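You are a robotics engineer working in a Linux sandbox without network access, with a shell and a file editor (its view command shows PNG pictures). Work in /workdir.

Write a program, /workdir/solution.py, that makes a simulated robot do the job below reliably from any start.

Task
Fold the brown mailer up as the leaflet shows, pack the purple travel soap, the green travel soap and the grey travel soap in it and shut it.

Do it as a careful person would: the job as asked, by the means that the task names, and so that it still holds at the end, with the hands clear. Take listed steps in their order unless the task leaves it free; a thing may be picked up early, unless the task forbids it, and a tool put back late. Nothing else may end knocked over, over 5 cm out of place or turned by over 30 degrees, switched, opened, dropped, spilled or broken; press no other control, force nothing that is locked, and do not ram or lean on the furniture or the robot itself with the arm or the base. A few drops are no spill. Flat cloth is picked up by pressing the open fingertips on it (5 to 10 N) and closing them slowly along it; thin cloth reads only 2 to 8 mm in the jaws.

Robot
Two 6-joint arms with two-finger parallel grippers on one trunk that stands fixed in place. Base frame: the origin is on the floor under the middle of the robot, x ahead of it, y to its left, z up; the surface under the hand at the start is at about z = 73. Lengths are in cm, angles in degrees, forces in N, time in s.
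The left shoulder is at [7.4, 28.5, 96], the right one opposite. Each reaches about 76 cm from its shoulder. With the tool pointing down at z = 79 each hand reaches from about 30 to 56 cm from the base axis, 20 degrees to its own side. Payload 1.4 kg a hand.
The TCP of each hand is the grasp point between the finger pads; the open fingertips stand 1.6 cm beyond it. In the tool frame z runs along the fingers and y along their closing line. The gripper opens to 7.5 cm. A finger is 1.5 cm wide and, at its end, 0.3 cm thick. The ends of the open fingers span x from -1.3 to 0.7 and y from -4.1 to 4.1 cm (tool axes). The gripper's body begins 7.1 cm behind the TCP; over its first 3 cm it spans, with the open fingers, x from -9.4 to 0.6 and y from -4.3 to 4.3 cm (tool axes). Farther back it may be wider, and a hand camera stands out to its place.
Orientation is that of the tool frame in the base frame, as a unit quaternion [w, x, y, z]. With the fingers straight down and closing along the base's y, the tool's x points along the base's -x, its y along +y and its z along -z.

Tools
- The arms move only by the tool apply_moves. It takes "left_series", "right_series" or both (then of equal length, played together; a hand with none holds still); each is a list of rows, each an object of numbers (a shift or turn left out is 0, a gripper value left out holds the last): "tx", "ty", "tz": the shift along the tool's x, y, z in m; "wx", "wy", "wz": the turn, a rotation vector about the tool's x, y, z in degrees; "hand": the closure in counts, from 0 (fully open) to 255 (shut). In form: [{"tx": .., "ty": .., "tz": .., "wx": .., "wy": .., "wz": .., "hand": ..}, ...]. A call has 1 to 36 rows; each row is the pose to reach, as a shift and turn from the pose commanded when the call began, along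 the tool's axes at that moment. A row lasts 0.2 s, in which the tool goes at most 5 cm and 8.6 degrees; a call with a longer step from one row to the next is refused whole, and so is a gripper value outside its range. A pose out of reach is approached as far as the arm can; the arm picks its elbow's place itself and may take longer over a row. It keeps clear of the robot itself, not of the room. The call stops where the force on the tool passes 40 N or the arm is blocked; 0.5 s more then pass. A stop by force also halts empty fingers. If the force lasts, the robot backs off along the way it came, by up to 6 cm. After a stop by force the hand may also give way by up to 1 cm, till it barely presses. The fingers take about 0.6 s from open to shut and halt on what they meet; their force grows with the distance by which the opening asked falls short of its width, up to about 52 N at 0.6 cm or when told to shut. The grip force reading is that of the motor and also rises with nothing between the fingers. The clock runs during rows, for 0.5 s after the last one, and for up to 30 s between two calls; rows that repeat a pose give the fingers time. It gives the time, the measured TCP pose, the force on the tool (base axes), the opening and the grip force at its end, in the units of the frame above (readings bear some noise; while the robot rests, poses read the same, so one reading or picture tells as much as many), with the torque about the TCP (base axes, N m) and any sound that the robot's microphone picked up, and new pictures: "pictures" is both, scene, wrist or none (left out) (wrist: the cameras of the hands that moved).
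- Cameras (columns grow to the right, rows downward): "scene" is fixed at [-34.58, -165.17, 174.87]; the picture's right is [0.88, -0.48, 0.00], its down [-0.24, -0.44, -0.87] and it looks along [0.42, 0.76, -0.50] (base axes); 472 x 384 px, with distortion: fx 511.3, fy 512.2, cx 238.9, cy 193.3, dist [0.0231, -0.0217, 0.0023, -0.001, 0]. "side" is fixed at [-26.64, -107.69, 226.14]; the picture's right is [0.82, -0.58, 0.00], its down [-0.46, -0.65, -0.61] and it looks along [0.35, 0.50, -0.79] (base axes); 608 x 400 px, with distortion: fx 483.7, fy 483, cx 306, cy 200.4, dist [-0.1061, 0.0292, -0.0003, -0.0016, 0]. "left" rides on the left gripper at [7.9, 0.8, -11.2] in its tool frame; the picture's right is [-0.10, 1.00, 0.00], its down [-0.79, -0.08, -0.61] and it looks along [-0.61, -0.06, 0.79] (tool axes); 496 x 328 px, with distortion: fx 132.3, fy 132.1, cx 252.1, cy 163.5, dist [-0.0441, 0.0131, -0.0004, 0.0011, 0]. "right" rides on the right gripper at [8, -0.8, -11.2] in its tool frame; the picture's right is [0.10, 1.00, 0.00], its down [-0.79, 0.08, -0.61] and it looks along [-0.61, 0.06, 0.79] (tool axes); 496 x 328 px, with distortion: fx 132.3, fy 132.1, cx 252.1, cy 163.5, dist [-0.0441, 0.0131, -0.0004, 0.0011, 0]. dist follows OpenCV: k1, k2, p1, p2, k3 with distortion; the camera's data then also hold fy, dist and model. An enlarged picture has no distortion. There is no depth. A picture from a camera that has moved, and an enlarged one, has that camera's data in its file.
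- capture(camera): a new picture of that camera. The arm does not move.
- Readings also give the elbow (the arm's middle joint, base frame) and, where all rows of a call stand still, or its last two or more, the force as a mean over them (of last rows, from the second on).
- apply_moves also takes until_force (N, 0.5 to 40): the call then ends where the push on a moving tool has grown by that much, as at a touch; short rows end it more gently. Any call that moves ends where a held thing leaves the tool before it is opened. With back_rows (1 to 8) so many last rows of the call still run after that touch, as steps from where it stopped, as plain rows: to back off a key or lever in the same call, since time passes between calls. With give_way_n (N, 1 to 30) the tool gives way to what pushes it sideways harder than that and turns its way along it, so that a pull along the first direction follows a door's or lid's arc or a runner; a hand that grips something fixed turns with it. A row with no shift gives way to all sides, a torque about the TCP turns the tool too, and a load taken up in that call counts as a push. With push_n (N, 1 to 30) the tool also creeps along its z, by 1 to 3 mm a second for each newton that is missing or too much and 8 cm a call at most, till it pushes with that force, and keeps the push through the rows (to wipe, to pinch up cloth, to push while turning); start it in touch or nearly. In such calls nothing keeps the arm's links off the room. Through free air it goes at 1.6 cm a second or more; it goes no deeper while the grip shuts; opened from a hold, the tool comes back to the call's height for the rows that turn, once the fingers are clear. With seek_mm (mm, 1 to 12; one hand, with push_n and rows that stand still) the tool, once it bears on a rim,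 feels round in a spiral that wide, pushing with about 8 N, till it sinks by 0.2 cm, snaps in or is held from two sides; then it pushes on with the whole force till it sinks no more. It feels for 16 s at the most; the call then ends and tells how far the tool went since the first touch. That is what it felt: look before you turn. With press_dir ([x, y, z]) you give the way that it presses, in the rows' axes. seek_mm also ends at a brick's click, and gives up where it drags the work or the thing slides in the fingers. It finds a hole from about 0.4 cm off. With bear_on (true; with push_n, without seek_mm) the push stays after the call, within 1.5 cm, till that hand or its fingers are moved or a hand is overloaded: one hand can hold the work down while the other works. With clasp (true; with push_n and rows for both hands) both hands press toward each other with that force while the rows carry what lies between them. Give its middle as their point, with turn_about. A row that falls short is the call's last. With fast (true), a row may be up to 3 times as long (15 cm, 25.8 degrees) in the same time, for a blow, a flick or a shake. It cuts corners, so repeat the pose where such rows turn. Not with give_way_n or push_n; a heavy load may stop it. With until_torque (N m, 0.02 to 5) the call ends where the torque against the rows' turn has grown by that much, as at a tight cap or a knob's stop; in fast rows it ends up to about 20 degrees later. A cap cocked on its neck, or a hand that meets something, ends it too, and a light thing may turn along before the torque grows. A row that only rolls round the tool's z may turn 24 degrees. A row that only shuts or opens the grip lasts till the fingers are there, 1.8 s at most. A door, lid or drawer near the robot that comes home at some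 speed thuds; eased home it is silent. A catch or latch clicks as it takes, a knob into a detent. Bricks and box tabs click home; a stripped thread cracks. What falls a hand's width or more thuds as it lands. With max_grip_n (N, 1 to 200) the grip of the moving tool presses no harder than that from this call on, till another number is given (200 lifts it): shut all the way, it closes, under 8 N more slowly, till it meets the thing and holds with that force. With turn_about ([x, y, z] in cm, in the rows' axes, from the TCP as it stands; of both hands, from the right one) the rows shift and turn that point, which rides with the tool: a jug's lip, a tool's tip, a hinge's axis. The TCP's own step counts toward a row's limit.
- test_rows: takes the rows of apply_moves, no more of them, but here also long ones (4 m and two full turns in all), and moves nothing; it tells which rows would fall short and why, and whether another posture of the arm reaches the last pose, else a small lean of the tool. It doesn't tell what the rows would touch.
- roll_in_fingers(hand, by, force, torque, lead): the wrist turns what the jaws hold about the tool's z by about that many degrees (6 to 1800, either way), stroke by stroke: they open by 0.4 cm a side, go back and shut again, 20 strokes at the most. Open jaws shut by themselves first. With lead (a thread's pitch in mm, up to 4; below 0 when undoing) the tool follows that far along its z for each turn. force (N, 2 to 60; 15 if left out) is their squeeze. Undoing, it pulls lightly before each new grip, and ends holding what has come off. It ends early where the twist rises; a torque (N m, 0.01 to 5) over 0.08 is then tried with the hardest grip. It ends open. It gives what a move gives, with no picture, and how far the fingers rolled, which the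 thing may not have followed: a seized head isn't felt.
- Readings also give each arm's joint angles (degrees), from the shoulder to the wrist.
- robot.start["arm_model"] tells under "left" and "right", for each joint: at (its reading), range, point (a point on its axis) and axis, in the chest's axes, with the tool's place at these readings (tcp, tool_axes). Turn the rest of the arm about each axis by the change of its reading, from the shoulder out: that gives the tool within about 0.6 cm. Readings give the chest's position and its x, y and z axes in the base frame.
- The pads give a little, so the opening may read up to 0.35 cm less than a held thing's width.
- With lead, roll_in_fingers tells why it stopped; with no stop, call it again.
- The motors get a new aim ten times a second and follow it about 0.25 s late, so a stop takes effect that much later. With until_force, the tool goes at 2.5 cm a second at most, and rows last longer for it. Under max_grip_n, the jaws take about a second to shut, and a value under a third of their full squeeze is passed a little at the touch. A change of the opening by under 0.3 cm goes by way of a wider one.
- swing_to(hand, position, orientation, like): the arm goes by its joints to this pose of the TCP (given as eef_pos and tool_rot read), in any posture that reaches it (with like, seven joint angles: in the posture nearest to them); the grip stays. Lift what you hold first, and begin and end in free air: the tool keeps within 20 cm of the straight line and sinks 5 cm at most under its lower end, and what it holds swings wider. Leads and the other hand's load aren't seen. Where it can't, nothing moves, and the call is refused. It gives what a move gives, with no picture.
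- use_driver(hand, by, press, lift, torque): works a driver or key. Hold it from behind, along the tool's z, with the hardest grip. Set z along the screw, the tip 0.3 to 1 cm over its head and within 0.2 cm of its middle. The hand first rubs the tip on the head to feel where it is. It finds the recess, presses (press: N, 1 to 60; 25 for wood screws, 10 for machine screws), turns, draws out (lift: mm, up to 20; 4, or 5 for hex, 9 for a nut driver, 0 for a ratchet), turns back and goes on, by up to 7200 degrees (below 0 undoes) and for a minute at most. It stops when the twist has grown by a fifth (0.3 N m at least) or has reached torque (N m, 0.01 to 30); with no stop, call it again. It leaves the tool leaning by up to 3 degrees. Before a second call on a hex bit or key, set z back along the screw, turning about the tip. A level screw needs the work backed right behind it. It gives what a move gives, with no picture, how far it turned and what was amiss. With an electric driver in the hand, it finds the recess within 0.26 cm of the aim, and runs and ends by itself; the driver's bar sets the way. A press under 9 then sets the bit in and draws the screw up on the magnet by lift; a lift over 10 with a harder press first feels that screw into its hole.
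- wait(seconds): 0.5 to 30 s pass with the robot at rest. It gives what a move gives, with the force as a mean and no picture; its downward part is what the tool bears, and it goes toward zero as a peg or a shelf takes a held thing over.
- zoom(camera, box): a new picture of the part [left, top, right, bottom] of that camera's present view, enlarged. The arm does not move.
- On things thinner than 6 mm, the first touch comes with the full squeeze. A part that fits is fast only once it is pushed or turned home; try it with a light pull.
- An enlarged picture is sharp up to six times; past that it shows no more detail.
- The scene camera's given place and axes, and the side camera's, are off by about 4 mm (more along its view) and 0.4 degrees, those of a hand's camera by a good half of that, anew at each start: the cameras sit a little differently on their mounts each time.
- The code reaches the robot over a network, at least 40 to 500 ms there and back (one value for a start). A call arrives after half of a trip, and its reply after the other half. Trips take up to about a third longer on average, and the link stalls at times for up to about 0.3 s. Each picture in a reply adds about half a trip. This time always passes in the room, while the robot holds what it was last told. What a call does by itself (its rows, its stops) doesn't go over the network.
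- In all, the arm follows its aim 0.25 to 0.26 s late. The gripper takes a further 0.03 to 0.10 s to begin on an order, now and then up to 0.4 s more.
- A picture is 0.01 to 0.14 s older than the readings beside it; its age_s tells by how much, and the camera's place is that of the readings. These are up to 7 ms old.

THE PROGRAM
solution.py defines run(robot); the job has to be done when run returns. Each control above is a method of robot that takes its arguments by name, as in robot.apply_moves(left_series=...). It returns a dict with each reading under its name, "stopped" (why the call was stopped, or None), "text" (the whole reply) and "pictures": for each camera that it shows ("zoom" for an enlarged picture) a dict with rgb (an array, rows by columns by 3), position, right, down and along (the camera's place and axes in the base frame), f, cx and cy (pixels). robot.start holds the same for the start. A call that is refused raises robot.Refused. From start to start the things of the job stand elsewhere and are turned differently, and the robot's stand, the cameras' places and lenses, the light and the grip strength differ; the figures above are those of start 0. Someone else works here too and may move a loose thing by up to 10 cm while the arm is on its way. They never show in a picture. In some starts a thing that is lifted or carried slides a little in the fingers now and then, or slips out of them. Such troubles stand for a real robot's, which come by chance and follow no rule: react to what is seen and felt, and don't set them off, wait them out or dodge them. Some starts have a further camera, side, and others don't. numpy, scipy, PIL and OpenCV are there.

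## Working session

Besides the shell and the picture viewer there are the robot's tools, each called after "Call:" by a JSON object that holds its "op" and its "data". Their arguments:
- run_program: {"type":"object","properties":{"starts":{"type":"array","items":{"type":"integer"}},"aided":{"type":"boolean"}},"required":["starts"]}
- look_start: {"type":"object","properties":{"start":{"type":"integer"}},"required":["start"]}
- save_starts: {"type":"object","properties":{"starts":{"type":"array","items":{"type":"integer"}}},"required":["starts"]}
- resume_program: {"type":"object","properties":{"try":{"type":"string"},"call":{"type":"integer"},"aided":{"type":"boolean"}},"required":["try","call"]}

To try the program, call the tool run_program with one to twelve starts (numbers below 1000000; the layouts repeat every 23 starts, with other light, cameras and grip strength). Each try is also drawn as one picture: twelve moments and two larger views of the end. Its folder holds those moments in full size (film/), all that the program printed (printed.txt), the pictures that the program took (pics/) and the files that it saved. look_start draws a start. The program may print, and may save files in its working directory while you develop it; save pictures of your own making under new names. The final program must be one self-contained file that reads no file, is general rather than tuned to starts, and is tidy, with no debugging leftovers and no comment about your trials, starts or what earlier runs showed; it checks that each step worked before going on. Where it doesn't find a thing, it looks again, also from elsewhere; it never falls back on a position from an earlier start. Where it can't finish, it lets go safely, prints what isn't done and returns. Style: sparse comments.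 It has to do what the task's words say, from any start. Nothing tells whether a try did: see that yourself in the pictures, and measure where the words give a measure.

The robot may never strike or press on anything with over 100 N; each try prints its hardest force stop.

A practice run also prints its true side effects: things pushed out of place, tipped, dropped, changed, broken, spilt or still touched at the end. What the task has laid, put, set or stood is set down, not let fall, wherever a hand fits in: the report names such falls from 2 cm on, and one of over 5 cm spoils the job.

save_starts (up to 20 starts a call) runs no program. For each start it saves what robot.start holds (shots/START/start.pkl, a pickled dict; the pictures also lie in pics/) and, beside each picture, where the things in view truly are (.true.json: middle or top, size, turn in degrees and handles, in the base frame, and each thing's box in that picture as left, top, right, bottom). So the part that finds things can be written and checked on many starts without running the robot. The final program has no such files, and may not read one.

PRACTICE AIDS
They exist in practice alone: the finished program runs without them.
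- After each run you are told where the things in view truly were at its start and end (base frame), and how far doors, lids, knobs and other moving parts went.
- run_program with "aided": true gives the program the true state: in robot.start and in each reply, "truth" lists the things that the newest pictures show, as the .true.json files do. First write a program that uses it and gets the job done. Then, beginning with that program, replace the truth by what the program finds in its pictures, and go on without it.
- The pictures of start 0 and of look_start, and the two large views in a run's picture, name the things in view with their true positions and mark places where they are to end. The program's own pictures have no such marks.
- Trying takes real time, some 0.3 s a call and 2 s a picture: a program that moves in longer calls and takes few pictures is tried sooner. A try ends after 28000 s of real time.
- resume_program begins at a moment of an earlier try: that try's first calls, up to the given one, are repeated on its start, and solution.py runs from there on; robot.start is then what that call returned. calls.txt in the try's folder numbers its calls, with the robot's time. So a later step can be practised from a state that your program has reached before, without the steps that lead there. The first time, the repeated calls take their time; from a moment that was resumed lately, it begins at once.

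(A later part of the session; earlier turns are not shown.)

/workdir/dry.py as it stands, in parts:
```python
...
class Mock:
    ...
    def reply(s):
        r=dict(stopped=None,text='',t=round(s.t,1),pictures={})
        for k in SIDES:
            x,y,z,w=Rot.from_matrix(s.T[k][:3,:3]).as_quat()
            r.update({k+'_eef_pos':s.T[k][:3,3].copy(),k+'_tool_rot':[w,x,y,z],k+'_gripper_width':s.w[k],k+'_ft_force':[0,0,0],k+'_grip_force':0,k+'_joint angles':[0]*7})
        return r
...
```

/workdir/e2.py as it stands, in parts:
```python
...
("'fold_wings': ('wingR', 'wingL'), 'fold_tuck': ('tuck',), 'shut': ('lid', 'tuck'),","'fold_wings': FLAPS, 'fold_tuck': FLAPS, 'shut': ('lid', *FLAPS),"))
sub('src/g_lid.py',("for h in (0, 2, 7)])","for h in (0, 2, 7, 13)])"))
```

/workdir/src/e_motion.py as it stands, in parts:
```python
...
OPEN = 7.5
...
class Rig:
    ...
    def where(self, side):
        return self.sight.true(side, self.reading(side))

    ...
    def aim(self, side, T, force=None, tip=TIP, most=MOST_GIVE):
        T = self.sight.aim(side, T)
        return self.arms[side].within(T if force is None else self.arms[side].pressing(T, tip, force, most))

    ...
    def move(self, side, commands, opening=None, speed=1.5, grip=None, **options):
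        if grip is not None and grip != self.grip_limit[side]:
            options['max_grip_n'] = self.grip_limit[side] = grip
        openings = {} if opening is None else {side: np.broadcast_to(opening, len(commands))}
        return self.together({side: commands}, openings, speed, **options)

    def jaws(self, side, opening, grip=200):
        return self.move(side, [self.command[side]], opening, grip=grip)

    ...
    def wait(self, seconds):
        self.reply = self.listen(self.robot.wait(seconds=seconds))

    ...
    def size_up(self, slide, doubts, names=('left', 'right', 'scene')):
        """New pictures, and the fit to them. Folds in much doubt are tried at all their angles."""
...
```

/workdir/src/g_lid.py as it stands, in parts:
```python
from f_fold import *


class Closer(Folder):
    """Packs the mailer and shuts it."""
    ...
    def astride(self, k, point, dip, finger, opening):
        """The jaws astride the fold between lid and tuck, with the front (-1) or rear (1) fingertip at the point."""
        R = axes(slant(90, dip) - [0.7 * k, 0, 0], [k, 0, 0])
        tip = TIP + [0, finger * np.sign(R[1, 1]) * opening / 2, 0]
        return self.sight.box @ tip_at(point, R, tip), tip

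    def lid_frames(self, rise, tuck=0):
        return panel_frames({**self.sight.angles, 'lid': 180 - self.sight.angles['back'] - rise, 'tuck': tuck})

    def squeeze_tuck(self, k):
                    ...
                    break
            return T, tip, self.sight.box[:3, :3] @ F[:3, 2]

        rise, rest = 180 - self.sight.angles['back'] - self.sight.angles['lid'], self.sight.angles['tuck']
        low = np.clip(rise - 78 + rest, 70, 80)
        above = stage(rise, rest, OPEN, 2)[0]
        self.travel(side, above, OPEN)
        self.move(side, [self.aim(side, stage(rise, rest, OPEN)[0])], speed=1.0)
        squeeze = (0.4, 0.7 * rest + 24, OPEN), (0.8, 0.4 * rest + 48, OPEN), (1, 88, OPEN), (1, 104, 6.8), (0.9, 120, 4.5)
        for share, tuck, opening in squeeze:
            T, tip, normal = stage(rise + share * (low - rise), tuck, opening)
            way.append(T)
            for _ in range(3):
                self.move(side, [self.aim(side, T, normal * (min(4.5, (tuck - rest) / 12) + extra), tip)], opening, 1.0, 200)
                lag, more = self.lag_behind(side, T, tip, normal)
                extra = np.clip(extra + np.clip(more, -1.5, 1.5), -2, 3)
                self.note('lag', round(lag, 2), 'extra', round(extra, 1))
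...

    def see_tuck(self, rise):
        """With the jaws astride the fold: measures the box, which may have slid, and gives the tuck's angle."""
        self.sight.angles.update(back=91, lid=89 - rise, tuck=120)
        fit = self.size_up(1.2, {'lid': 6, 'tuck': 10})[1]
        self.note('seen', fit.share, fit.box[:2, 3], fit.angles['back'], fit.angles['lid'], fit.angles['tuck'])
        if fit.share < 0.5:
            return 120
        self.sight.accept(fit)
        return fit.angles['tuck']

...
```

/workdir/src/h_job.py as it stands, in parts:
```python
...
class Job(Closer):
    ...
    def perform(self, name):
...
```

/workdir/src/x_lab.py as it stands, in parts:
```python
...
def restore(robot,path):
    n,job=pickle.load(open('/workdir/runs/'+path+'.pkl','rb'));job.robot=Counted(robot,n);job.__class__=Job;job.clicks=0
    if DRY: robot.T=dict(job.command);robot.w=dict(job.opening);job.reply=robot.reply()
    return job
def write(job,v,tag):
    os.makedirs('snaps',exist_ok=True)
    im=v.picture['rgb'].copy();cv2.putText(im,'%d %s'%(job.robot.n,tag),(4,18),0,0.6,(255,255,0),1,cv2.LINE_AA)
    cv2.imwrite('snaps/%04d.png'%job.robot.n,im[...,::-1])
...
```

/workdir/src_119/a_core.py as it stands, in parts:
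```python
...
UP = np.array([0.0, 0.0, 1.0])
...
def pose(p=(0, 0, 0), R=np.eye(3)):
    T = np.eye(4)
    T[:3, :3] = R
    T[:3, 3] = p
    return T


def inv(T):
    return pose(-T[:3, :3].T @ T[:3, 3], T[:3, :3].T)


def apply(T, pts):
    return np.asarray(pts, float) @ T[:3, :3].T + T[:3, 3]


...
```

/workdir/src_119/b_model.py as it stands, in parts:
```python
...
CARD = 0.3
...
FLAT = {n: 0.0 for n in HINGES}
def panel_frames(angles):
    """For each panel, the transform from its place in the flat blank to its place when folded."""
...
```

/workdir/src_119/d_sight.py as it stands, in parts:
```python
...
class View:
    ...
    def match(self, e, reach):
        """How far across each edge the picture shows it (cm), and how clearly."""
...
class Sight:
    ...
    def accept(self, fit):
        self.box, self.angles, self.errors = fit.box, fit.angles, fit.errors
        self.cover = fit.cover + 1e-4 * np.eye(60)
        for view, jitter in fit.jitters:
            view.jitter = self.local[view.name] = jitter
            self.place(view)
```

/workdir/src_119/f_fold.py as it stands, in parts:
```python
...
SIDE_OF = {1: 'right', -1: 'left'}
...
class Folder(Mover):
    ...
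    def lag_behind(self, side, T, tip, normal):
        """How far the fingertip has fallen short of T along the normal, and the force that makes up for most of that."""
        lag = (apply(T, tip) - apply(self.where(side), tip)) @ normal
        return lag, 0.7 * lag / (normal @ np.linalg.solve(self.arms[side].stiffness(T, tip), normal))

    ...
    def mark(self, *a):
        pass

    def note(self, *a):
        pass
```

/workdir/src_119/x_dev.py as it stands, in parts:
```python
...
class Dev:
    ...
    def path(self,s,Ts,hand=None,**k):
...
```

Call:
{"op": "resume_program", "data": {"try": "120_start174", "call": 490, "aided": true}}

```text
start 174: the program crashed; ended at 980 s after 121 calls; force stops 0; side effects: none; picture: runs/130_start174/film.png
truly, at the start (base frame, cm): brown mailer middle [43.6, -9.1, 73.1], turned -125.0 degrees; travel soap middle [34.0, 43.9, 73.9], turned 54.0 degrees; brown mailer inside top [44.0, -9.3, 73.3], turned -125.0 degrees; travel soap middle [55.8, 27.7, 73.9], turned 133.0 degrees; travel soap middle [32.0, -37.5, 73.9], turned -107.0 degrees; brown mailer right front ear middle [29.2, -14.1, 73.2], turned to 0.0 degrees (shut 90.0, open 0.0); brown mailer left front ear middle [43.5, 6.1, 73.2], turned to 0.0 degrees (shut 90.0, open 0.0); brown mailer right outer wall middle [35.6, -20.6, 73.1], turned to 0.0 degrees (shut 90.0, open 0.0); brown mailer right wall top middle [33.3, -23.8, 73.1], turned to 0.0 degrees (shut 90.0, open 0.0); brown mailer front wall middle [36.3, -3.9, 73.1], turned to -0.0 degrees (shut 90.0, open 0.0); brown mailer right inner wall middle [31.0, -27.0, 73.1], turned to 0.0 degrees (shut 90.0, open 0.0); brown mailer right back ear middle [43.8, -24.4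, 73.1], turned to 0.0 degrees (shut 90.0, open 0.0); brown mailer left inner wall middle [56.2, 8.8, 73.2], turned to 0.0 degrees (shut 90.0, open 0.0); brown mailer left outer wall middle [51.7, 2.3, 73.2], turned to 0.0 degrees (shut 90.0, open 0.0); brown mailer back wall middle [51.0, -14.3, 73.1], turned to 0.0 degrees (shut 90.0, open 0.0); brown mailer right lid wing middle [51.4, -29.1, 73.1], turned to 0.0 degrees (shut 90.0, open 0.0)
truly, at the end (base frame, cm): brown mailer middle [51.0, -1.1, 73.1], turned -98.0 degrees; travel soap middle [50.3, -1.2, 74.2], turned -100.0 degrees; travel soap middle [50.3, -1.4, 76.0], turned 82.0 degrees; travel soap middle [50.5, -1.5, 77.8], turned 81.0 degrees; brown mailer right lid wing middle [49.5, -10.2, 82.8], turned to 89.5 degrees (shut 90.0, open 0.0); brown mailer right wall top middle [49.5, -11.0, 80.4], turned to 91.9 degrees (shut 90.0, open 0.0); brown mailer right front ear middle [46.6, -10.5, 76.6], turned to 89.5 degrees (shut 90.0, open 0.0); brown mailer right outer wall middle [49.5, -11.3, 76.8], turned to 89.6 degrees (shut 90.0, open 0.0); brown mailer right inner wall middle [49.6, -10.6, 76.8], turned to 87.6 degrees (shut 90.0, open 0.0); brown mailer left lid wing middle [52.2, 7.8, 82.8], turned to 95.5 degrees (shut 90.0, open 0.0); brown mailer left wall top middle [52.4, 8.8, 80.5], turned to 89.7 degrees (shut 90.0, open 0.0); brown mailer left outer wall middle [52.5, 9.2, 76.8], turned to 89.6 degrees (shut 90.0, open 0.0); brown mailer left inner wall middle [52.4, 8.5, 76.9], turned to 89.7 degrees (shut 90.0, open 0.0); brown mailer tuck flap middle [46.5, -0.4, 87.8], turned to 65.5 degrees (shut 90.0, open 0.0); brown mailer lid middle [52.9, -1.4, 84.5], turned to 37.9 degrees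 (shut 90.0, open 0.0); brown mailer front wall middle [45.7, -0.3, 76.8], turned to 90.9 degrees (shut 90.0, open 0.0)
truly, parts that move: brown mailer right front ear turns from 90 (shut) to 0 (open) degrees: 0 at the start, 0 to 89.5 on the way, 89.5 at the end; brown mailer left front ear turns from 90 (shut) to 0 (open) degrees: 0 at the start, 0 to 89.5 on the way, 89.5 at the end; brown mailer right outer wall turns from 90 (shut) to 0 (open) degrees: 0 at the start, 0 to 89.6 on the way, 89.6 at the end; brown mailer right wall top turns from 90 (shut) to 0 (open) degrees: 0 at the start, 0 to 92 on the way, 91.9 at the end; brown mailer front wall turns from 90 (shut) to 0 (open) degrees: -0 at the start, -0 to 91 on the way, 90.9 at the end; brown mailer right inner wall turns from 90 (shut) to 0 (open) degrees: 0 at the start, 0 to 87.6 on the way, 87.6 at the end; brown mailer right back ear turns from 90 (shut) to 0 (open) degrees: 0 at the start, 0 to 89.5 on the way, 89.5 at the end; brown mailer left inner wall turns from 90 (shut) to 0 (open) degrees: 0 at the start, 0 to 89.7 on the way, 89.7 at the end
Traceback (most recent call last):
  File "solution.py", line 8, in run
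    j.perform('shut');j.mark('end')
    ~~~~~~~~~^^^^^^^^
  File "/workdir/src/h_job.py", line 282, in perform
    return getattr(self, name)()
           ~~~~~~~~~~~~~~~~~~~^^
  File "/workdir/src/h_job.py", line 253, in shut
    self.insist(lead_down, 'lid', 76, FLAPS)
    ~~~~~~~~~~~^^^^^^^^^^^^^^^^^^^^^^^^^^^^^
  File "/workdir/src/h_job.py", line 21, in insist
    step(attempt)
    ~~~~^^^^^^^^^
  File "/workdir/src/h_job.py", line 243, in lead_down
    raise Trouble('the lid is half shut')
e_motion.Trouble: the lid is half shut
```

```bash
cd /workdir && cut -c1-170 runs/130_start174/log.txt | sed -e "s/{'.*'tuck': \([0-9]*\).*'lid': \([-0-9]*\).*}/tuck \1 lid \2/" | head -110
```

```text
adopt ([40.5, 0.8, 73.1], -92.0, 0) {'tuck': 48.9, 'wingR': 89.5, 'lid': -7.3, 'topR': 92.0, 'wingL': 95.7, 'innerR': 87.4, 'outerR': 89.6, 'ear_bR': 89.5, 'ear_fR': 89.5
  look 511 [39.9  0.7] -92 true ([40.5, 0.8], -92.0) 0.92 front 88/91 back 85/? lid -9/-7 tuck 49/49 wingR 89/90 wingL 92/96
  look 515 [39.8  0.8] -92 true ([40.5, 0.8], -92.0) 0.91 front 89/91 back 85/84 lid -8/-7 tuck 49/49 wingR 88/90 wingL 96/96
== next shut 518 t 888.5
      lag 0.23 extra 0.3
# 523 squeeze 58 ([40.5, 0.8], -92.0, 0) {'tuck': 64, 'lid': 4, 'wingR': 90, 'wingL': 96, 'back': 85, 'topR': 92, 'topL': 90, 'innerR': 87, 'outerR': 90, 'front': 91, 'in
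      tip [-0.07  2.72 20.7 ] F [ 0.2 -0.8 -0.8] w 7.45
      lag 0.1 extra 0.4
# 525 squeeze 67 ([40.5, 0.8], -92.0, 0) {'tuck': 75, 'lid': 11, 'wingR': 90, 'wingL': 96, 'topR': 92, 'back': 88, 'topL': 90, 'front': 91, 'innerR': 87, 'outerR': 90, 'i
      tip [-0.06 -0.29 19.02] F [-0.1 -0.3 -2.3] w 7.45
      lag -0.05 extra 0.3
# 527 squeeze 88 ([40.5, 0.8], -92.0, 0) {'tuck': 100, 'lid': 15, 'wingR': 90, 'wingL': 96, 'topR': 92, 'back': 89, 'topL': 90, 'front': 91, 'innerR': 87, 'outerR': 90, '
      tip [-0.02 -0.95 16.65] F [-0.5  0.5 -4. ] w 7.45
      lag -0.0 extra 0.3
# 529 squeeze 104 ([40.5, 0.8], -92.0, 0) {'tuck': 114, 'lid': 13, 'wingR': 90, 'wingL': 96, 'back': 89, 'topR': 92, 'topL': 90, 'front': 91, 'innerR': 87, 'outerR': 90, 
      tip [ 0.07 -0.18 15.8 ] F [-1.1  1.7 -5.2] w 6.77
      lag -0.01 extra 0.3
# 531 squeeze 120 ([41.7, 1.2], -91.0, 0) {'tuck': 115, 'lid': 13, 'wingR': 90, 'wingL': 96, 'topR': 92, 'back': 87, 'topL': 90, 'front': 91, 'innerR': 87, 'outerR': 90, 
      tip [-0.16  1.58 15.89] F [-2.2  2.8 -6.9] w 4.46
      lag 1.2 extra 0.9
# 533 (65, 81, 3.7, 4.5) ([41.7, 1.2], -91.0, 0) {'tuck': 114, 'lid': 22, 'wingR': 90, 'wingL': 96, 'topR': 92, 'front': 91, 'back': 91, 'topL': 90, 'innerR': 88, 'outerR
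      tip [-0.59  0.95 14.74] F [-1.3 -0.5 -4.6] w 4.5
      lag 0.73 extra 1.4
# 535 (65, 81, 3.7, 4.5) ([41.7, 1.2], -91.0, 0) {'tuck': 111, 'lid': 25, 'wingR': 90, 'wingL': 96, 'topR': 92, 'front': 91, 'back': 91, 'topL': 90, 'innerR': 88, 'outerR
      tip [-0.6   0.53 14.53] F [-0.9 -1.1 -4.6] w 4.5
      lag -2.06 extra 0.0
# 537 (50, 66, 3.7, 4.5) ([41.7, 1.2], -91.0, 0) {'tuck': 87, 'lid': 63, 'front': 91, 'wingR': 90, 'topR': 92, 'wingL': 96, 'topL': 90, 'back': 91, 'ear_fR': 90, 'innerR'
      tip [-0.33 -2.84 10.84] F [ 1.1 -0.2 -1.4] w 4.48
      seen 0.7116564417177914 [40.2574848   0.94745742] 91.29909239506932 49.42790793387002 105.80828385829004
      lag -2.2 extra -1.5
# 542 (50, 66, 3.7, 4.1) ([41.8, 1.1], -91.0, 0) {'tuck': 82, 'lid': 60, 'front': 91, 'wingR': 90, 'wingL': 96, 'topR': 92, 'topL': 90, 'back': 91, 'ear_fR': 90, 'innerR'
      tip [ 0.43 -2.63 10.61] F [-0.1  0.5 -0.7] w 4.43
      seen 0.7860169491525424 [40.24492258  0.82311684] 90.66478147258753 61.53275579393143 13.129573453891586
      lag -1.1 extra -2.0
# 547 (50, 66, 3.7, 3.6999999999999997) ([42.5, 1.2], -92.0, 0) {'tuck': 84, 'lid': 56, 'front': 91, 'wingL': 96, 'wingR': 90, 'topL': 90, 'topR': 92, 'back': 91, 'ear_fL
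      tip [-0.24 -1.66 11.54] F [ 0.5  1.  -0.4] w 3.74
      seen 0.8333333333333334 [41.05240078  0.95381318] 90.98149180938492 51.48732723870097 96.97993371589753
      lag -0.1 extra -2.0
# 552 (50, 66, 3.7, 3.3) ([44.1, 1.1], -95.0, 0) {'tuck': 83, 'lid': 52, 'front': 91, 'wingL': 96, 'wingR': 90, 'topL': 90, 'topR': 92, 'back': 91, 'ear_fL': 90, 'ear_fR'
      tip [-0.54 -0.96 12.48] F [-0.6  2.  -2.2] w 3.31
      seen 0.8883826879271071 [42.62845477  0.72488787] 91.22389444404646 51.5825809438998 95.12173107765211
      lag -0.09 extra -2.0
# 557 (50, 66, 3.7, 2.9) ([45.8, 0.6], -97.0, 0) {'tuck': 84, 'lid': 52, 'front': 91, 'wingL': 96, 'wingR': 90, 'topR': 92, 'topL': 90, 'back': 91, 'ear_fR': 90, 'ear_fL'
      tip [-0.71 -0.87 12.64] F [ 0.1  1.6 -1.9] w 2.93
      seen 0.8787878787878788 [44.28948966  0.35306145] 91.28148215760392 51.211152767544476 96.393697558075
      lag -0.11 extra -2.0
# 562 (50, 66, 3.7, 2.5) ([47.5, 0.0], -99.0, 0) {'tuck': 84, 'lid': 51, 'front': 91, 'wingL': 96, 'wingR': 90, 'topR': 92, 'topL': 90, 'back': 91, 'ear_fR': 90, 'innerR'
      tip [-0.72 -0.81 12.83] F [-0.1  1.9 -2.4] w 2.54
      seen 0.9069212410501193 [46.0659234  -0.07562482] 91.2282803435862 50.890568611183014 93.91683764492973
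      lag 0.58 extra -1.6
# 567 (40, 56, 3.7, 2.5) ([49.9, -0.8], -99.0, 0) {'tuck': 82, 'lid': 58, 'front': 91, 'wingL': 96, 'wingR': 90, 'topR': 92, 'topL': 90, 'ear_fR': 90, 'back': 91, 'innerR
      tip [-0.65 -1.09 12.13] F [-1.1  2.6 -3.1] w 2.52
      lag 0.16 extra -1.5
# 569 (31, 47, 3.7, 2.5) ([49.9, -0.8], -99.0, 0) {'tuck': 82, 'lid': 65, 'front': 91, 'wingL': 96, 'wingR': 90, 'topR': 92, 'topL': 90, 'ear_fR': 90, 'back': 91, 'innerR
      tip [-0.63 -1.8  10.62] F [ 1.   0.4 -1.3] w 2.52
      seen 0.7958762886597938 [48.02165271 -0.80598111] 90.99890170410089 61.680044562433224 2.9999516969773206
      lag -0.88 extra -0.7
# 574 (75, 84, 2, 7.5) ([51.0, -1.1], -98.0, 0) {'tuck': 66, 'lid': 38, 'wingR': 90, 'wingL': 96, 'front': 91, 'topR': 92, 'topL': 90, 'back': 91, 'ear_fR': 90, 'innerR':
      tip [ 0.12 -1.24 14.69] F [ 0.1 -0.1  0.2] w 7.51
  look 577 [49.4 -0.9] -98 true ([51.0, -1.1], -98.0) 0.86 front 87/91 back 87/? lid 43/38 tuck 105/66 wingR 92/90 wingL 96/96
TROUBLE shut 580 Trouble('the lid is half shut') ['shut', 'insist', 'lead_down']
# 581 trouble ([51.0, -1.1], -98.0, 0) {'wingR': 90, 'topR': 92, 'ear_fR': 90, 'outerR': 90, 'innerR': 88, 'wingL': 96, 'topL': 90, 'outerL': 90, 'tuck': 66, 'innerL': 90
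  look 587 [49.3 -0.9] -98 true ([51.0, -1.1], -98.0) 0.83 front 88/91 back 86/? lid 45/38 tuck 107/66 wingR 91/90 wingL 96/96
TROUBLE shut 590 Trouble('the lid is half shut') ['shut', 'insist', 'lead_down']
# 591 trouble ([51.0, -1.1], -98.0, 0) {'wingR': 90, 'topR': 92, 'ear_fR': 90, 'outerR': 90, 'innerR': 88, 'wingL': 96, 'topL': 90, 'outerL': 90, 'innerL': 90, 'tuck': 66
  look 597 [49.2 -0.9] -98 true ([51.0, -1.1], -98.0) 0.85 front 88/91 back 85/? lid 47/38 tuck 105/66 wingR 90/90 wingL 96/96
TROUBLE shut 600 Trouble('the lid is half shut') ['shut', 'insist', 'lead_down']
# 601 trouble ([51.0, -1.1], -98.0, 0) {'wingR': 90, 'topR': 92, 'ear_fR': 90, 'outerR': 90, 'innerR': 88, 'wingL': 96, 'topL': 90, 'outerL': 90, 'innerL': 90, 'tuck': 66
  look 607 [49.2 -0.9] -98 true ([51.0, -1.1], -98.0) 0.82 front 88/91 back 86/? lid 45/38 tuck 108/66 wingR 86/90 wingL 96/96
TROUBLE shut 610 Trouble('the lid is half shut') ['shut', 'insist', 'lead_down']
# 611 trouble ([51.0, -1.1], -98.0, 0) {'wingR': 90, 'topR': 92, 'ear_fR': 90, 'outerR': 90, 'innerR': 88, 'wingL': 96, 'topL': 90, 'outerL': 90, 'innerL': 90, 'tuck': 66
```

```bash
cd /workdir && cat > e3.py <<'E'
from ed import *
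s=open('src/g_lid.py').read()
i=s.index('    def see_tuck(self, rise):')
s=s[:i]+'''    def follow_box(self, rise):
        """With the jaws astride the fold: measures the box, and tells how far it has slid."""
        self.sight.angles.update(back=91, lid=89 - rise, tuck=125)
        box, fit = self.sight.box, self.size_up(1.2, {'back': 2, 'lid': 5, 'tuck': 8})[1]
        self.note('seen', round(fit.share, 2), fit.box[:2, 3].round(2), *[round(fit.angles[h]) for h in ('back', 'lid', 'tuck')])
        if fit.share > 0.55:
            self.sight.accept(fit)
        self.sight.angles['back'] = 91
        return gap(box, self.sight.box)[0]

    def lower_lid(self, k):
        """Wedges the fold between the jaws, leads it down till the tuck is behind the front wall, lets it go there and
        presses the lid home. Only a tuck that is bent well past the right angle stays in the jaws."""
        side, extra, drive = SIDE_OF[k], 0.0, 4.0

        def run(*stages, press=0):
            commands = []
            for rise, dip, depth, opening in stages:
                F = self.lid_frames(rise)['lid']
                T, tip = self.astride(k, apply(F, [0, 23.18 - depth, 0]), dip, 1, opening)
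                _, along, normal = (self.sight.box @ F)[:3, :3].T
                push = np.interp(rise, [30, 90], [3, 0.5]) + extra + press
                commands.append(self.aim(side, T, normal * push - along * drive * np.interp(rise, [25, 70], [0, 1]), tip))
            self.move(side, commands, [s[3] for s in stages], 1.0)
            self.mark(str(stages[-1]), side)
            return self.lag_behind(side, T, tip, normal), self.lag_behind(side, T, tip, -along)

        def reaches(rise, slack=1.0):
            nonlocal extra, drive
            for _ in range(4):
                (lag, more), (short, harder) = run((rise, min(84, rise + 16), DEPTH, 4.5))
                extra = np.clip(extra + np.clip(more, -1.5, 1.5), -2, 4)
                drive = np.clip(drive + np.clip(harder, -2, 2), 0, 10)
                self.note('lag', round(lag, 2), 'extra', round(extra, 1), 'short', round(short, 2), 'drive', round(drive, 1))
                if lag < slack and (short < 0.4 or rise < 70):
                    break
            return lag < 1.5

        self.sight.angles['back'] = 91
        for _ in range(3):
            reaches(72)
            if self.follow_box(72) < 0.4:
                break
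        if all(reaches(*stage) for stage in ((61, 1), (50, 1), (40, 1), (31, 0.35))):
            run((28, 60, 3.3, 4.4), (26, 70, 3.3, 4.8), (24, 70, 3.3, 6), (22, 70, 3.3, OPEN))
            run((15, 66, 3.3, OPEN), (8, 63, 3.3, OPEN), (0, 60, 3.3, OPEN), press=1)
            run((0, 60, 3.3, OPEN), press=4)
            self.wait(15)
            self.sight.angles.update(lid=90, tuck=90)
        else:
            extra = 0.0
            run((65, 81, DEPTH, 4.5), (75, 84, DEPTH, 4.5), (75, 84, 2, OPEN))
            self.sight.angles.update(lid=10, tuck=70)
        T = self.where(side)
        self.move(side, [self.aim(side, pose(h * UP) @ T) for h in (0, 2, 7, 13)])
'''
s=s.replace("(1, 104, 6.8), (0.9, 120, 4.5)","(1, 104, 6.8)").replace("from f_fold import *\n","from f_fold import *\n\nDEPTH = 3.8\n")
open('src/g_lid.py','w').write(s)
E
python3 e3.py
cat > solution.py <<'E'
import sys; sys.path.insert(0,'/workdir/src')
from x_lab import *
def run(robot):
    LOUD.update(stop=True)
    j=restore(robot,'130_start174/shut')
    j.perform('shut');j.mark('end')
E
cat > short.py <<'E'
import sys,re,ast
for l in open(sys.argv[1]):
    m=re.match(r"(#.*?)(\{.*\})",l)
    if m:
        d=ast.literal_eval(m[2]);print(m[1].replace(', 73.1',''),*['%s %s'%(k,d.get(k,'?')) for k in ('back','lid','tuck','wingR','wingL')])
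    else: print(l.rstrip()[:170])
E
```

```text
(no output)
```

Call:
{"op": "resume_program", "data": {"try": "130_start174", "call": 518, "aided": true}}

```text
start 174: the program ran to its end; ended at 953 s after 54 calls; force stops 0; side effects: none; picture: runs/131_start174/film.png
truly, at the start (base frame, cm): brown mailer middle [43.6, -9.1, 73.1], turned -125.0 degrees; travel soap middle [34.0, 43.9, 73.9], turned 54.0 degrees; brown mailer inside top [44.0, -9.3, 73.3], turned -125.0 degrees; travel soap middle [55.8, 27.7, 73.9], turned 133.0 degrees; travel soap middle [32.0, -37.5, 73.9], turned -107.0 degrees; brown mailer right front ear middle [29.2, -14.1, 73.2], turned to 0.0 degrees (shut 90.0, open 0.0); brown mailer left front ear middle [43.5, 6.1, 73.2], turned to 0.0 degrees (shut 90.0, open 0.0); brown mailer right outer wall middle [35.6, -20.6, 73.1], turned to 0.0 degrees (shut 90.0, open 0.0); brown mailer right wall top middle [33.3, -23.8, 73.1], turned to 0.0 degrees (shut 90.0, open 0.0); brown mailer front wall middle [36.3, -3.9, 73.1], turned to -0.0 degrees (shut 90.0, open 0.0); brown mailer right inner wall middle [31.0, -27.0, 73.1], turned to 0.0 degrees (shut 90.0, open 0.0); brown mailer right back ear middle [43.8, -24.4, 73.1], turned to 0.0 degrees (shut 90.0, open 0.0); brown mailer left inner wall middle [56.2, 8.8, 73.2], turned to 0.0 degrees (shut 90.0, open 0.0); brown mailer left outer wall middle [51.7, 2.3, 73.2], turned to 0.0 degrees (shut 90.0, open 0.0); brown mailer back wall middle [51.0, -14.3, 73.1], turned to 0.0 degrees (shut 90.0, open 0.0); brown mailer right lid wing middle [51.4, -29.1, 73.1], turned to 0.0 degrees (shut 90.0, open 0.0)
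truly, at the end (base frame, cm): brown mailer middle [42.8, 0.9, 73.1], turned -93.0 degrees; travel soap middle [42.8, 0.6, 76.0], turned 88.0 degrees; travel soap middle [43.1, 0.4, 77.8], turned 87.0 degrees; brown mailer left wall top middle [43.3, 10.9, 80.5], turned to 89.8 degrees (shut 90.0, open 0.0); brown mailer right wall top middle [42.4, -9.1, 80.4], turned to 91.9 degrees (shut 90.0, open 0.0); brown mailer left front ear middle [40.2, 11.0, 76.7], turned to 89.5 degrees (shut 90.0, open 0.0); brown mailer left outer wall middle [43.3, 11.2, 76.8], turned to 89.6 degrees (shut 90.0, open 0.0); brown mailer right front ear middle [39.3, -9.0, 76.7], turned to 89.5 degrees (shut 90.0, open 0.0); brown mailer left inner wall middle [43.3, 10.5, 76.9], turned to 89.7 degrees (shut 90.0, open 0.0); brown mailer right outer wall middle [42.3, -9.5, 76.8], turned to 89.6 degrees (shut 90.0, open 0.0); brown mailer left lid wing middle [43.5, 9.8, 77.5], turned to 95.6 degrees (shut 90.0, open 0.0); brown mailer right inner wall middle [42.4, -8.7, 76.8], turned to 87.5 degrees (shut 90.0, open 0.0); brown mailer right lid wing middle [42.6, -8.3, 77.5], turned to 89.5 degrees (shut 90.0, open 0.0); brown mailer lid middle [42.9, 0.9, 80.2], turned to 91.6 degrees (shut 90.0, open 0.0); brown mailer front wall middle [37.4, 1.1, 76.8], turned to 89.2 degrees (shut 90.0, open 0.0); brown mailer tuck flap middle [37.7, 1.1, 76.7], turned to 88.1 degrees (shut 90.0, open 0.0)
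truly, parts that move: brown mailer right front ear turns from 90 (shut) to 0 (open) degrees: 0 at the start, 0 to 89.5 on the way, 89.5 at the end; brown mailer left front ear turns from 90 (shut) to 0 (open) degrees: 0 at the start, 0 to 89.5 on the way, 89.5 at the end; brown mailer right outer wall turns from 90 (shut) to 0 (open) degrees: 0 at the start, 0 to 89.6 on the way, 89.6 at the end; brown mailer right wall top turns from 90 (shut) to 0 (open) degrees: 0 at the start, 0 to 92 on the way, 91.9 at the end; brown mailer front wall turns from 90 (shut) to 0 (open) degrees: -0 at the start, -0 to 91 on the way, 89.2 at the end; brown mailer right inner wall turns from 90 (shut) to 0 (open) degrees: 0 at the start, 0 to 87.5 on the way, 87.5 at the end; brown mailer right back ear turns from 90 (shut) to 0 (open) degrees: 0 at the start, 0 to 89.5 on the way, 89.5 at the end; brown mailer left inner wall turns from 90 (shut) to 0 (open) degrees: 0 at the start, 0 to 89.7 on the way, 89.7 at the end
```

```bash
cd /workdir && python3 short.py $(ls -d runs/*_start174 | tail -1)/log.txt
```

```text
      lag 0.26 extra 0.3
# 523 squeeze 58 ([40.5, 0.8], -92.0, 0)  back 85 lid 4 tuck 63 wingR 90 wingL 96
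      tip [ 0.02  2.73 20.72] F [ 0.2 -0.9 -1. ] w 7.45
      lag 0.03 extra 0.3
# 525 squeeze 67 ([40.5, 0.8], -92.0, 0)  back 89 lid 11 tuck 74 wingR 90 wingL 96
      tip [ 0.02 -0.33 18.96] F [-0.2 -0.3 -2.1] w 7.45
      lag -0.06 extra 0.2
# 527 squeeze 88 ([40.5, 0.8], -92.0, 0)  back 90 lid 15 tuck 99 wingR 90 wingL 96
      tip [ 0.16 -1.01 16.62] F [-1.   0.7 -4.3] w 7.45
      lag 0.0 extra 0.2
# 529 squeeze 104 ([40.5, 0.8], -92.0, 0)  back 90 lid 14 tuck 115 wingR 90 wingL 96
      tip [ 0.26 -0.17 15.8 ] F [-1.6  1.8 -5.7] w 6.77
# 531 (72, 84, 3.8, 4.5) ([41.5, 0.8], -92.0, 0)  back 91 lid 25 tuck 115 wingR 90 wingL 96
      tip [ 0.02  0.83 14.15] F [-1.3  1.2 -7.1] w 4.52
      lag -0.11 extra -0.1 short 0.57 drive 5.1
# 533 (72, 84, 3.8, 4.5) ([41.5, 0.8], -92.0, 0)  back 91 lid 25 tuck 115 wingR 90 wingL 96
      tip [ 0.13  0.86 14.11] F [-1.4  1.4 -8.2] w 4.54
      lag -0.09 extra -0.2 short 0.51 drive 6.1
# 535 (72, 84, 3.8, 4.5) ([41.5, 0.8], -92.0, 0)  back 91 lid 26 tuck 115 wingR 90 wingL 96
      tip [ 0.13  0.81 13.97] F [-1.2  1.6 -8.6] w 4.55
      lag -0.18 extra -0.3 short 0.38 drive 6.8
      seen 0.87 [40.87  0.94] 92 24 114
# 540 (72, 84, 3.8, 4.5) ([41.5, 0.8], -92.0, 0)  back 91 lid 26 tuck 115 wingR 90 wingL 96
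      tip [ 0.41  0.09 13.86] F [-1.4  2.2 -9.2] w 4.57
      lag -0.91 extra -1.0 short 0.48 drive 7.7
# 542 (72, 84, 3.8, 4.5) ([41.5, 0.8], -92.0, 0)  back 91 lid 26 tuck 115 wingR 90 wingL 96
      tip [ 0.42  0.1  13.83] F [-1.7  3.2 -9.9] w 4.57
      lag -0.91 extra -1.7 short 0.42 drive 8.5
# 544 (72, 84, 3.8, 4.5) ([41.5, 0.8], -92.0, 0)  back 91 lid 26 tuck 115 wingR 90 wingL 96
      tip [ 0.45  0.17 13.79] F [ -1.6   4.  -10.4] w 4.59
      lag -0.86 extra -2.0 short 0.37 drive 9.2
      seen 0.92 [40.69  0.88] 91 25 114
# 549 (61, 77, 3.8, 4.5) ([43.0, 0.9], -93.0, 0)  back 91 lid 36 tuck 115 wingR 90 wingL 96
      tip [ 0.18  0.46 13.01] F [-0.7  3.2 -7. ] w 4.57
      lag 0.51 extra -1.6 short -0.1 drive 9.0
# 551 (50, 66, 3.8, 4.5) ([43.0, 0.9], -93.0, 0)  back 91 lid 47 tuck 115 wingR 90 wingL 96
      tip [ 0.16 -0.5  11.83] F [-0.3  2.2 -4.1] w 4.57
      lag 0.42 extra -1.4 short -0.24 drive 8.3
# 553 (40, 56, 3.8, 4.5) ([43.0, 0.9], -93.0, 0)  back 91 lid 56 tuck 115 wingR 90 wingL 96
      tip [ 0.01 -1.29 10.8 ] F [ 0.5  0.5 -1.7] w 4.55
      lag 0.37 extra -1.1 short -0.15 drive 7.7
# 555 (31, 47, 3.8, 4.5) ([43.0, 0.9], -93.0, 0)  back 91 lid 63 tuck 114 wingR 90 wingL 96
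      tip [-0.07 -1.83  9.83] F [ 0.3 -0.5 -1.6] w 4.52
      lag 0.41 extra -0.8 short -0.01 drive 7.7
   ! 556 apply_moves stopped in row 1 (right hand): the held thing left the tool; the commanded pose is now the measured one
# 558 (31, 47, 3.8, 4.5) ([43.0, 0.9], -93.0, 0)  back 91 lid 66 tuck 110 wingR 90 wingL 96
      tip [-0.08 -2.13  9.52] F [-0.2  0.4 -2.8] w 4.52
      lag -0.01 extra -0.8 short 0.09 drive 8.1
# 560 (22, 70, 3.3, 7.5) ([42.8, 0.9], -93.0, 0)  back 91 lid 76 tuck 102 wingR 90 wingL 96
      tip [ 0.27 -4.7   8.76] F [-0.2 -1.3 -1.2] w 7.51
# 562 (0, 60, 3.3, 7.5) ([42.8, 0.9], -93.0, 0)  back 91 lid 92 tuck 88 wingR 90 wingL 96
      tip [ 0.17 -4.99  5.96] F [-2.3  1.3 -6.2] w 7.51
# 564 (0, 60, 3.3, 7.5) ([42.8, 0.9], -93.0, 0)  back 91 lid 92 tuck 88 wingR 90 wingL 96
      tip [ 0.17 -5.1   5.85] F [-2.   0.9 -9.1] w 7.51
  look 568 [41.8  0.9] -93 true ([42.8, 0.9], -93.0) 0.94 front 87/? back 90/? lid 86/? tuck 86/? wingR 88/90 wingL 18/96
# 572 end ([42.8, 0.9], -93.0, 0)  back ? lid ? tuck ? wingR 90 wingL 96
```

```bash
cd /workdir && cat > e4.py <<'E'
from ed import *
s=open('src/g_lid.py').read()
i=s.index('    def follow_box(self, rise):')
s=s[:i]+'''    def see_fold(self, rise):
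        """With the jaws astride the fold: measures the box, which may have slid, and gives the tuck's angle."""
        self.sight.angles.update(lid=89 - rise, tuck=122)
        fit = self.size_up(1.2, {'back': 2, 'lid': 6, 'tuck': 9})[1]
        self.note('seen', round(fit.share, 2), fit.box[:2, 3].round(2), *[round(fit.angles[h]) for h in ('back', 'lid', 'tuck')])
        if fit.share > 0.55:
            self.sight.accept(fit)
        self.sight.angles['back'] = 91
        return self.sight.angles['tuck']

    def lower_lid(self, k):
        """Pinches the fold, leads it down till the tuck is behind the front wall, lets it go there and presses the lid home.
        The fingertips stick to the card, so the jaws bend the tuck further, and the hand keeps its distance from the hinge."""
        side, extra = SIDE_OF[k], 0.0

        def run(*stages, press=0):
            commands = []
            for rise, dip, depth, opening in stages:
                F = self.lid_frames(rise)['lid']
                T, tip = self.astride(k, apply(F, [0, 23.18 - depth, -CARD / 2]), dip, 1, opening)
                _, along, normal = (self.sight.box @ F)[:3, :3].T
                push, drive = np.interp(rise, [20, 70], [3, 1]) + extra + press, np.interp(rise, [30, 70], [0, 3.5])
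                commands.append(self.aim(side, T, normal * push - along * drive, tip))
            self.move(side, commands, [s[3] for s in stages], 1.0)
            self.mark(str(np.round(stages[-1], 1)), side)
            return self.lag_behind(side, T, tip, normal), apply(inv(self.sight.box) @ self.where(side), tip)

        def reaches(rise, slack, opening):
            nonlocal extra
            for _ in range(4):
                lag, more = run((rise, rise + 14, depth, opening))[0]
                extra = np.clip(extra + np.clip(more, -1.5, 1.5), -2, 4)
                self.note('lag', round(lag, 2), 'extra', round(extra, 1), self.reply[side + '_grip_force'])
                if lag < slack:
                    break
            return lag < 1.5

        self.sight.angles['back'] = 91
        run((74, 84, 3.3, 4.6))
        for pinch in (3.6, 3.0):
            box, point = self.sight.box, run((73, 84, 3.5, pinch))[1]
            tuck = self.see_fold(70)
            depth = np.clip(10.5 - np.linalg.norm(apply(inv(self.sight.box) @ box, point)[1:] - [5.3, 7.43]), 1.5, 4)
            self.note('depth', round(depth, 2), self.reply[side + '_grip_force'])
            if tuck > 122:
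                break
        if tuck > 112 and all(reaches(*stage) for stage in ((61, 1, pinch), (50, 1, pinch), (40, 1, pinch), (31, 0.5, pinch + 0.5))):
            run((28, 60, depth, 4.4), (26, 70, 3.3, 4.8), (24, 70, 3.3, 6), (22, 70, 3.3, OPEN))
            run((15, 66, 3.3, OPEN), (8, 63, 3.3, OPEN), (0, 60, 3.3, OPEN), press=1)
            run((0, 60, 3.3, OPEN), press=4)
            self.wait(15)
            self.sight.angles.update(lid=90, tuck=90)
        else:
            extra = -1.0
            run((70, 84, depth, pinch), (85, 84, depth, pinch), (85, 84, 1, OPEN))
            self.sight.angles.update(lid=10, tuck=70)
        T = self.where(side)
        self.move(side, [self.aim(side, pose(h * UP) @ T) for h in (0, 2, 7, 13)])
'''
s=s.replace("\nDEPTH = 3.8\n","")
open('src/g_lid.py','w').write(s)
E
python3 e4.py; head -5 src/g_lid.py; python3 - <<'E'
import sys;sys.path.insert(0,'/workdir/src')
from b_model import *
F=panel_frames({**FLAT,'back':91,'lid':89})['lid'];print(apply(F,[0,19.9,0]),apply(F,[0,19.9,-.15]),apply(F,[0,12.68,.15]),F[:3,2])
E
```

```text
from f_fold import *


class Closer(Folder):
    """Packs the mailer and shuts it."""
[ 0.         -1.94705352  7.57889122] [ 0.         -1.94705352  7.72889122] [0.         5.27294648 7.42889122] [ 0.0000000e+00 -1.2200936e-16 -1.0000000e+00]
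```

```bash
cd /workdir && sed -i 's|23.18 - depth, -CARD / 2\]|23.18 - depth, 0]|' src/g_lid.py
```

```text
(no output)
```

Call:
{"op": "resume_program", "data": {"try": "130_start174", "call": 518, "aided": true}}

```text
start 174: the program crashed; ended at 941 s after 45 calls; force stops 0; side effects: parcel flap is still touched; picture: runs/132_start174/film.png
truly, at the start (base frame, cm): brown mailer middle [43.6, -9.1, 73.1], turned -125.0 degrees; travel soap middle [34.0, 43.9, 73.9], turned 54.0 degrees; brown mailer inside top [44.0, -9.3, 73.3], turned -125.0 degrees; travel soap middle [55.8, 27.7, 73.9], turned 133.0 degrees; travel soap middle [32.0, -37.5, 73.9], turned -107.0 degrees; brown mailer right front ear middle [29.2, -14.1, 73.2], turned to 0.0 degrees (shut 90.0, open 0.0); brown mailer left front ear middle [43.5, 6.1, 73.2], turned to 0.0 degrees (shut 90.0, open 0.0); brown mailer right outer wall middle [35.6, -20.6, 73.1], turned to 0.0 degrees (shut 90.0, open 0.0); brown mailer right wall top middle [33.3, -23.8, 73.1], turned to 0.0 degrees (shut 90.0, open 0.0); brown mailer front wall middle [36.3, -3.9, 73.1], turned to -0.0 degrees (shut 90.0, open 0.0); brown mailer right inner wall middle [31.0, -27.0, 73.1], turned to 0.0 degrees (shut 90.0, open 0.0); brown mailer right back ear middle [43.8, -24.4, 73.1], turned to 0.0 degrees (shut 90.0, open 0.0); brown mailer left inner wall middle [56.2, 8.8, 73.2], turned to 0.0 degrees (shut 90.0, open 0.0); brown mailer left outer wall middle [51.7, 2.3, 73.2], turned to 0.0 degrees (shut 90.0, open 0.0); brown mailer back wall middle [51.0, -14.3, 73.1], turned to 0.0 degrees (shut 90.0, open 0.0); brown mailer right lid wing middle [51.4, -29.1, 73.1], turned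 to 0.0 degrees (shut 90.0, open 0.0)
truly, at the end (base frame, cm): brown mailer middle [47.5, -0.5, 73.1], turned -97.0 degrees; brown mailer inside top [47.9, -0.6, 73.3], turned -97.0 degrees; travel soap middle [46.9, -0.8, 76.0], turned 84.0 degrees; travel soap middle [47.1, -0.9, 77.8], turned 83.0 degrees; brown mailer left wall top middle [48.7, 9.4, 80.5], turned to 89.7 degrees (shut 90.0, open 0.0); brown mailer left lid wing middle [50.5, 8.1, 85.2], turned to 95.4 degrees (shut 90.0, open 0.0); brown mailer front wall middle [42.2, 0.1, 76.8], turned to 90.9 degrees (shut 90.0, open 0.0); brown mailer left inner wall middle [48.6, 9.1, 76.9], turned to 89.7 degrees (shut 90.0, open 0.0); brown mailer left outer wall middle [48.7, 9.8, 76.8], turned to 89.6 degrees (shut 90.0, open 0.0); brown mailer lid middle [52.1, -1.0, 85.7], turned to 6.3 degrees (shut 90.0, open 0.0); brown mailer tuck flap middle [48.8, -0.7, 92.8], turned to 46.4 degrees (shut 90.0, open 0.0); brown mailer back wall middle [52.8, -1.1, 76.8], turned to 90.9 degrees (shut 90.0, open 0.0); brown mailer right lid wing middle [48.4, -9.9, 85.2], turned to 89.4 degrees (shut 90.0, open 0.0); brown mailer right wall top middle [46.4, -10.5, 80.4], turned to 91.8 degrees (shut 90.0, open 0.0); brown mailer right front ear middle [43.4, -10.1, 76.6], turned to 89.5 degrees (shut 90.0, open 0.0); brown mailer right inner wall middle [46.4, -10.1, 76.8], turned to 87.6 degrees (shut 90.0, open 0.0)
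truly, parts that move: brown mailer right front ear turns from 90 (shut) to 0 (open) degrees: 0 at the start, 0 to 89.5 on the way, 89.5 at the end; brown mailer left front ear turns from 90 (shut) to 0 (open) degrees: 0 at the start, 0 to 89.5 on the way, 89.5 at the end; brown mailer right outer wall turns from 90 (shut) to 0 (open) degrees: 0 at the start, 0 to 89.6 on the way, 89.6 at the end; brown mailer right wall top turns from 90 (shut) to 0 (open) degrees: 0 at the start, 0 to 92 on the way, 91.8 at the end; brown mailer front wall turns from 90 (shut) to 0 (open) degrees: -0 at the start, -0 to 91 on the way, 90.9 at the end; brown mailer right inner wall turns from 90 (shut) to 0 (open) degrees: 0 at the start, 0 to 87.6 on the way, 87.6 at the end; brown mailer right back ear turns from 90 (shut) to 0 (open) degrees: 0 at the start, 0 to 0 on the way, 0 at the end; brown mailer left inner wall turns from 90 (shut) to 0 (open) degrees: 0 at the start, 0 to 89.7 on the way, 89.7 at the end
Traceback (most recent call last):
  File "solution.py", line 6, in run
    j.perform('shut');j.mark('end')
    ~~~~~~~~~^^^^^^^^
  File "/workdir/src/h_job.py", line 284, in perform
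    self.report(name, trouble)
    ~~~~~~~~~~~^^^^^^^^^^^^^^^
  File "/workdir/src/x_lab.py", line 92, in _report
    if LOUD.get('stop'): raise e
                         ^^^^^^^
  File "/workdir/src/h_job.py", line 282, in perform
    return getattr(self, name)()
           ~~~~~~~~~~~~~~~~~~~^^
  File "/workdir/src/h_job.py", line 253, in shut
    self.insist(lead_down, 'lid', 76, FLAPS)
    ~~~~~~~~~~~^^^^^^^^^^^^^^^^^^^^^^^^^^^^^
  File "/workdir/src/h_job.py", line 21, in insist
    step(attempt)
    ~~~~^^^^^^^^^
  File "/workdir/src/h_job.py", line 248, in lead_down
    self.hand_over()
    ~~~~~~~~~~~~~~^^
  File "/workdir/src/h_job.py", line 123, in hand_over
    self.park(side)
    ~~~~~~~~~^^^^^^
  File "/workdir/src/e_slide.py", line 41, in park
    self.raise_hand(side, [33, 31, 93], [0.35, -0.35, -1], [-1, 0.5, 0])
    ~~~~~~~~~~~~~~~^^^^^^^^^^^^^^^^^^^^^^^^^^^^^^^^^^^^^^^^^^^^^^^^^^^^^
  File "/workdir/src/e_slide.py", line 38, in raise_hand
    self.travel(side, pose(m * point, axes(m * z, m * x)))
    ~~~~~~~~~~~^^^^^^^^^^^^^^^^^^^^^^^^^^^^^^^^^^^^^^^^^^^
  File "/workdir/src/e_motion.py", line 222, in travel
    way = self.route(side, goal, self.width(side))
  File "/workdir/src/e_motion.py", line 212, in route
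    raise Trouble('no clear way for the %s hand' % side)
e_motion.Trouble: no clear way for the left hand
```

```bash
cd /workdir && python3 short.py $(ls -d runs/*_start174 | tail -1)/log.txt | tail -n +10
```

```text
      lag -0.02 extra 0.3
# 529 squeeze 104 ([40.5, 0.8], -92.0, 0)  back 89 lid 14 tuck 114 wingR 90 wingL 96
      tip [ 0.16 -0.21 15.76] F [-1.2  1.7 -5.5] w 6.77
# 531 [74.  84.   3.3  4.6] ([40.8, 0.8], -91.0, 0)  back 89 lid 20 tuck 115 wingR 90 wingL 96
      tip [-0.1   0.94 14.85] F [-1.5  1.4 -7.1] w 4.63
   ! 532 apply_moves stopped in row 1 (right hand): the held thing left the tool; the commanded pose is now the measured one
# 534 [73.  84.   3.5  3.6] ([41.2, 0.8], -91.0, 0)  back 91 lid 25 tuck 115 wingR 90 wingL 96
      tip [ 0.14  0.85 14.72] F [-2.   2.1 -7.8] w 3.62
      seen 0.94 [40.31  0.8 ] 91 24 114
      depth 2.42 3.4
   ! 538 apply_moves stopped in row 1 (right hand): the held thing left the tool; the commanded pose is now the measured one
# 540 [73.  84.   3.5  3. ] ([43.2, 1.0], -90.0, 0)  back 91 lid 39 tuck 110 wingR 90 wingL 96
      tip [ 0.1   0.79 14.  ] F [-0.3  1.2 -4.6] w 3.08
      seen 0.96 [42.15  0.95] 92 38 110
      depth 2.25 3.7
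# 545 [85.  84.   1.   7.5] ([45.2, 0.6], -90.0, 0)  back 91 lid 28 tuck 91 wingR 90 wingL 96
      tip [ 1.    0.09 14.29] F [ 0.7 -0.6  1.3] w 7.51
  look 548 [44.   0.5] -90 true ([45.2, 0.6], -90.0) 0.92 front 88/? back 91/? lid 19/19 tuck 66/67 wingR 91/90 wingL 96/96
  look 557 [46.4 -0.6] -97 true ([47.5, -0.5], -97.0) 0.94 front 87/91 back 91/91
TROUBLE shut 562 Trouble('no clear way for the left hand') ['shut', 'insist', 'lead_down', 'hand_over', 'park', 'raise_hand', 'travel', 'route']
# 563 trouble ([47.5, -0.5], -97.0, 0)  back 91 lid 6 tuck 46 wingR 89 wingL 95
```

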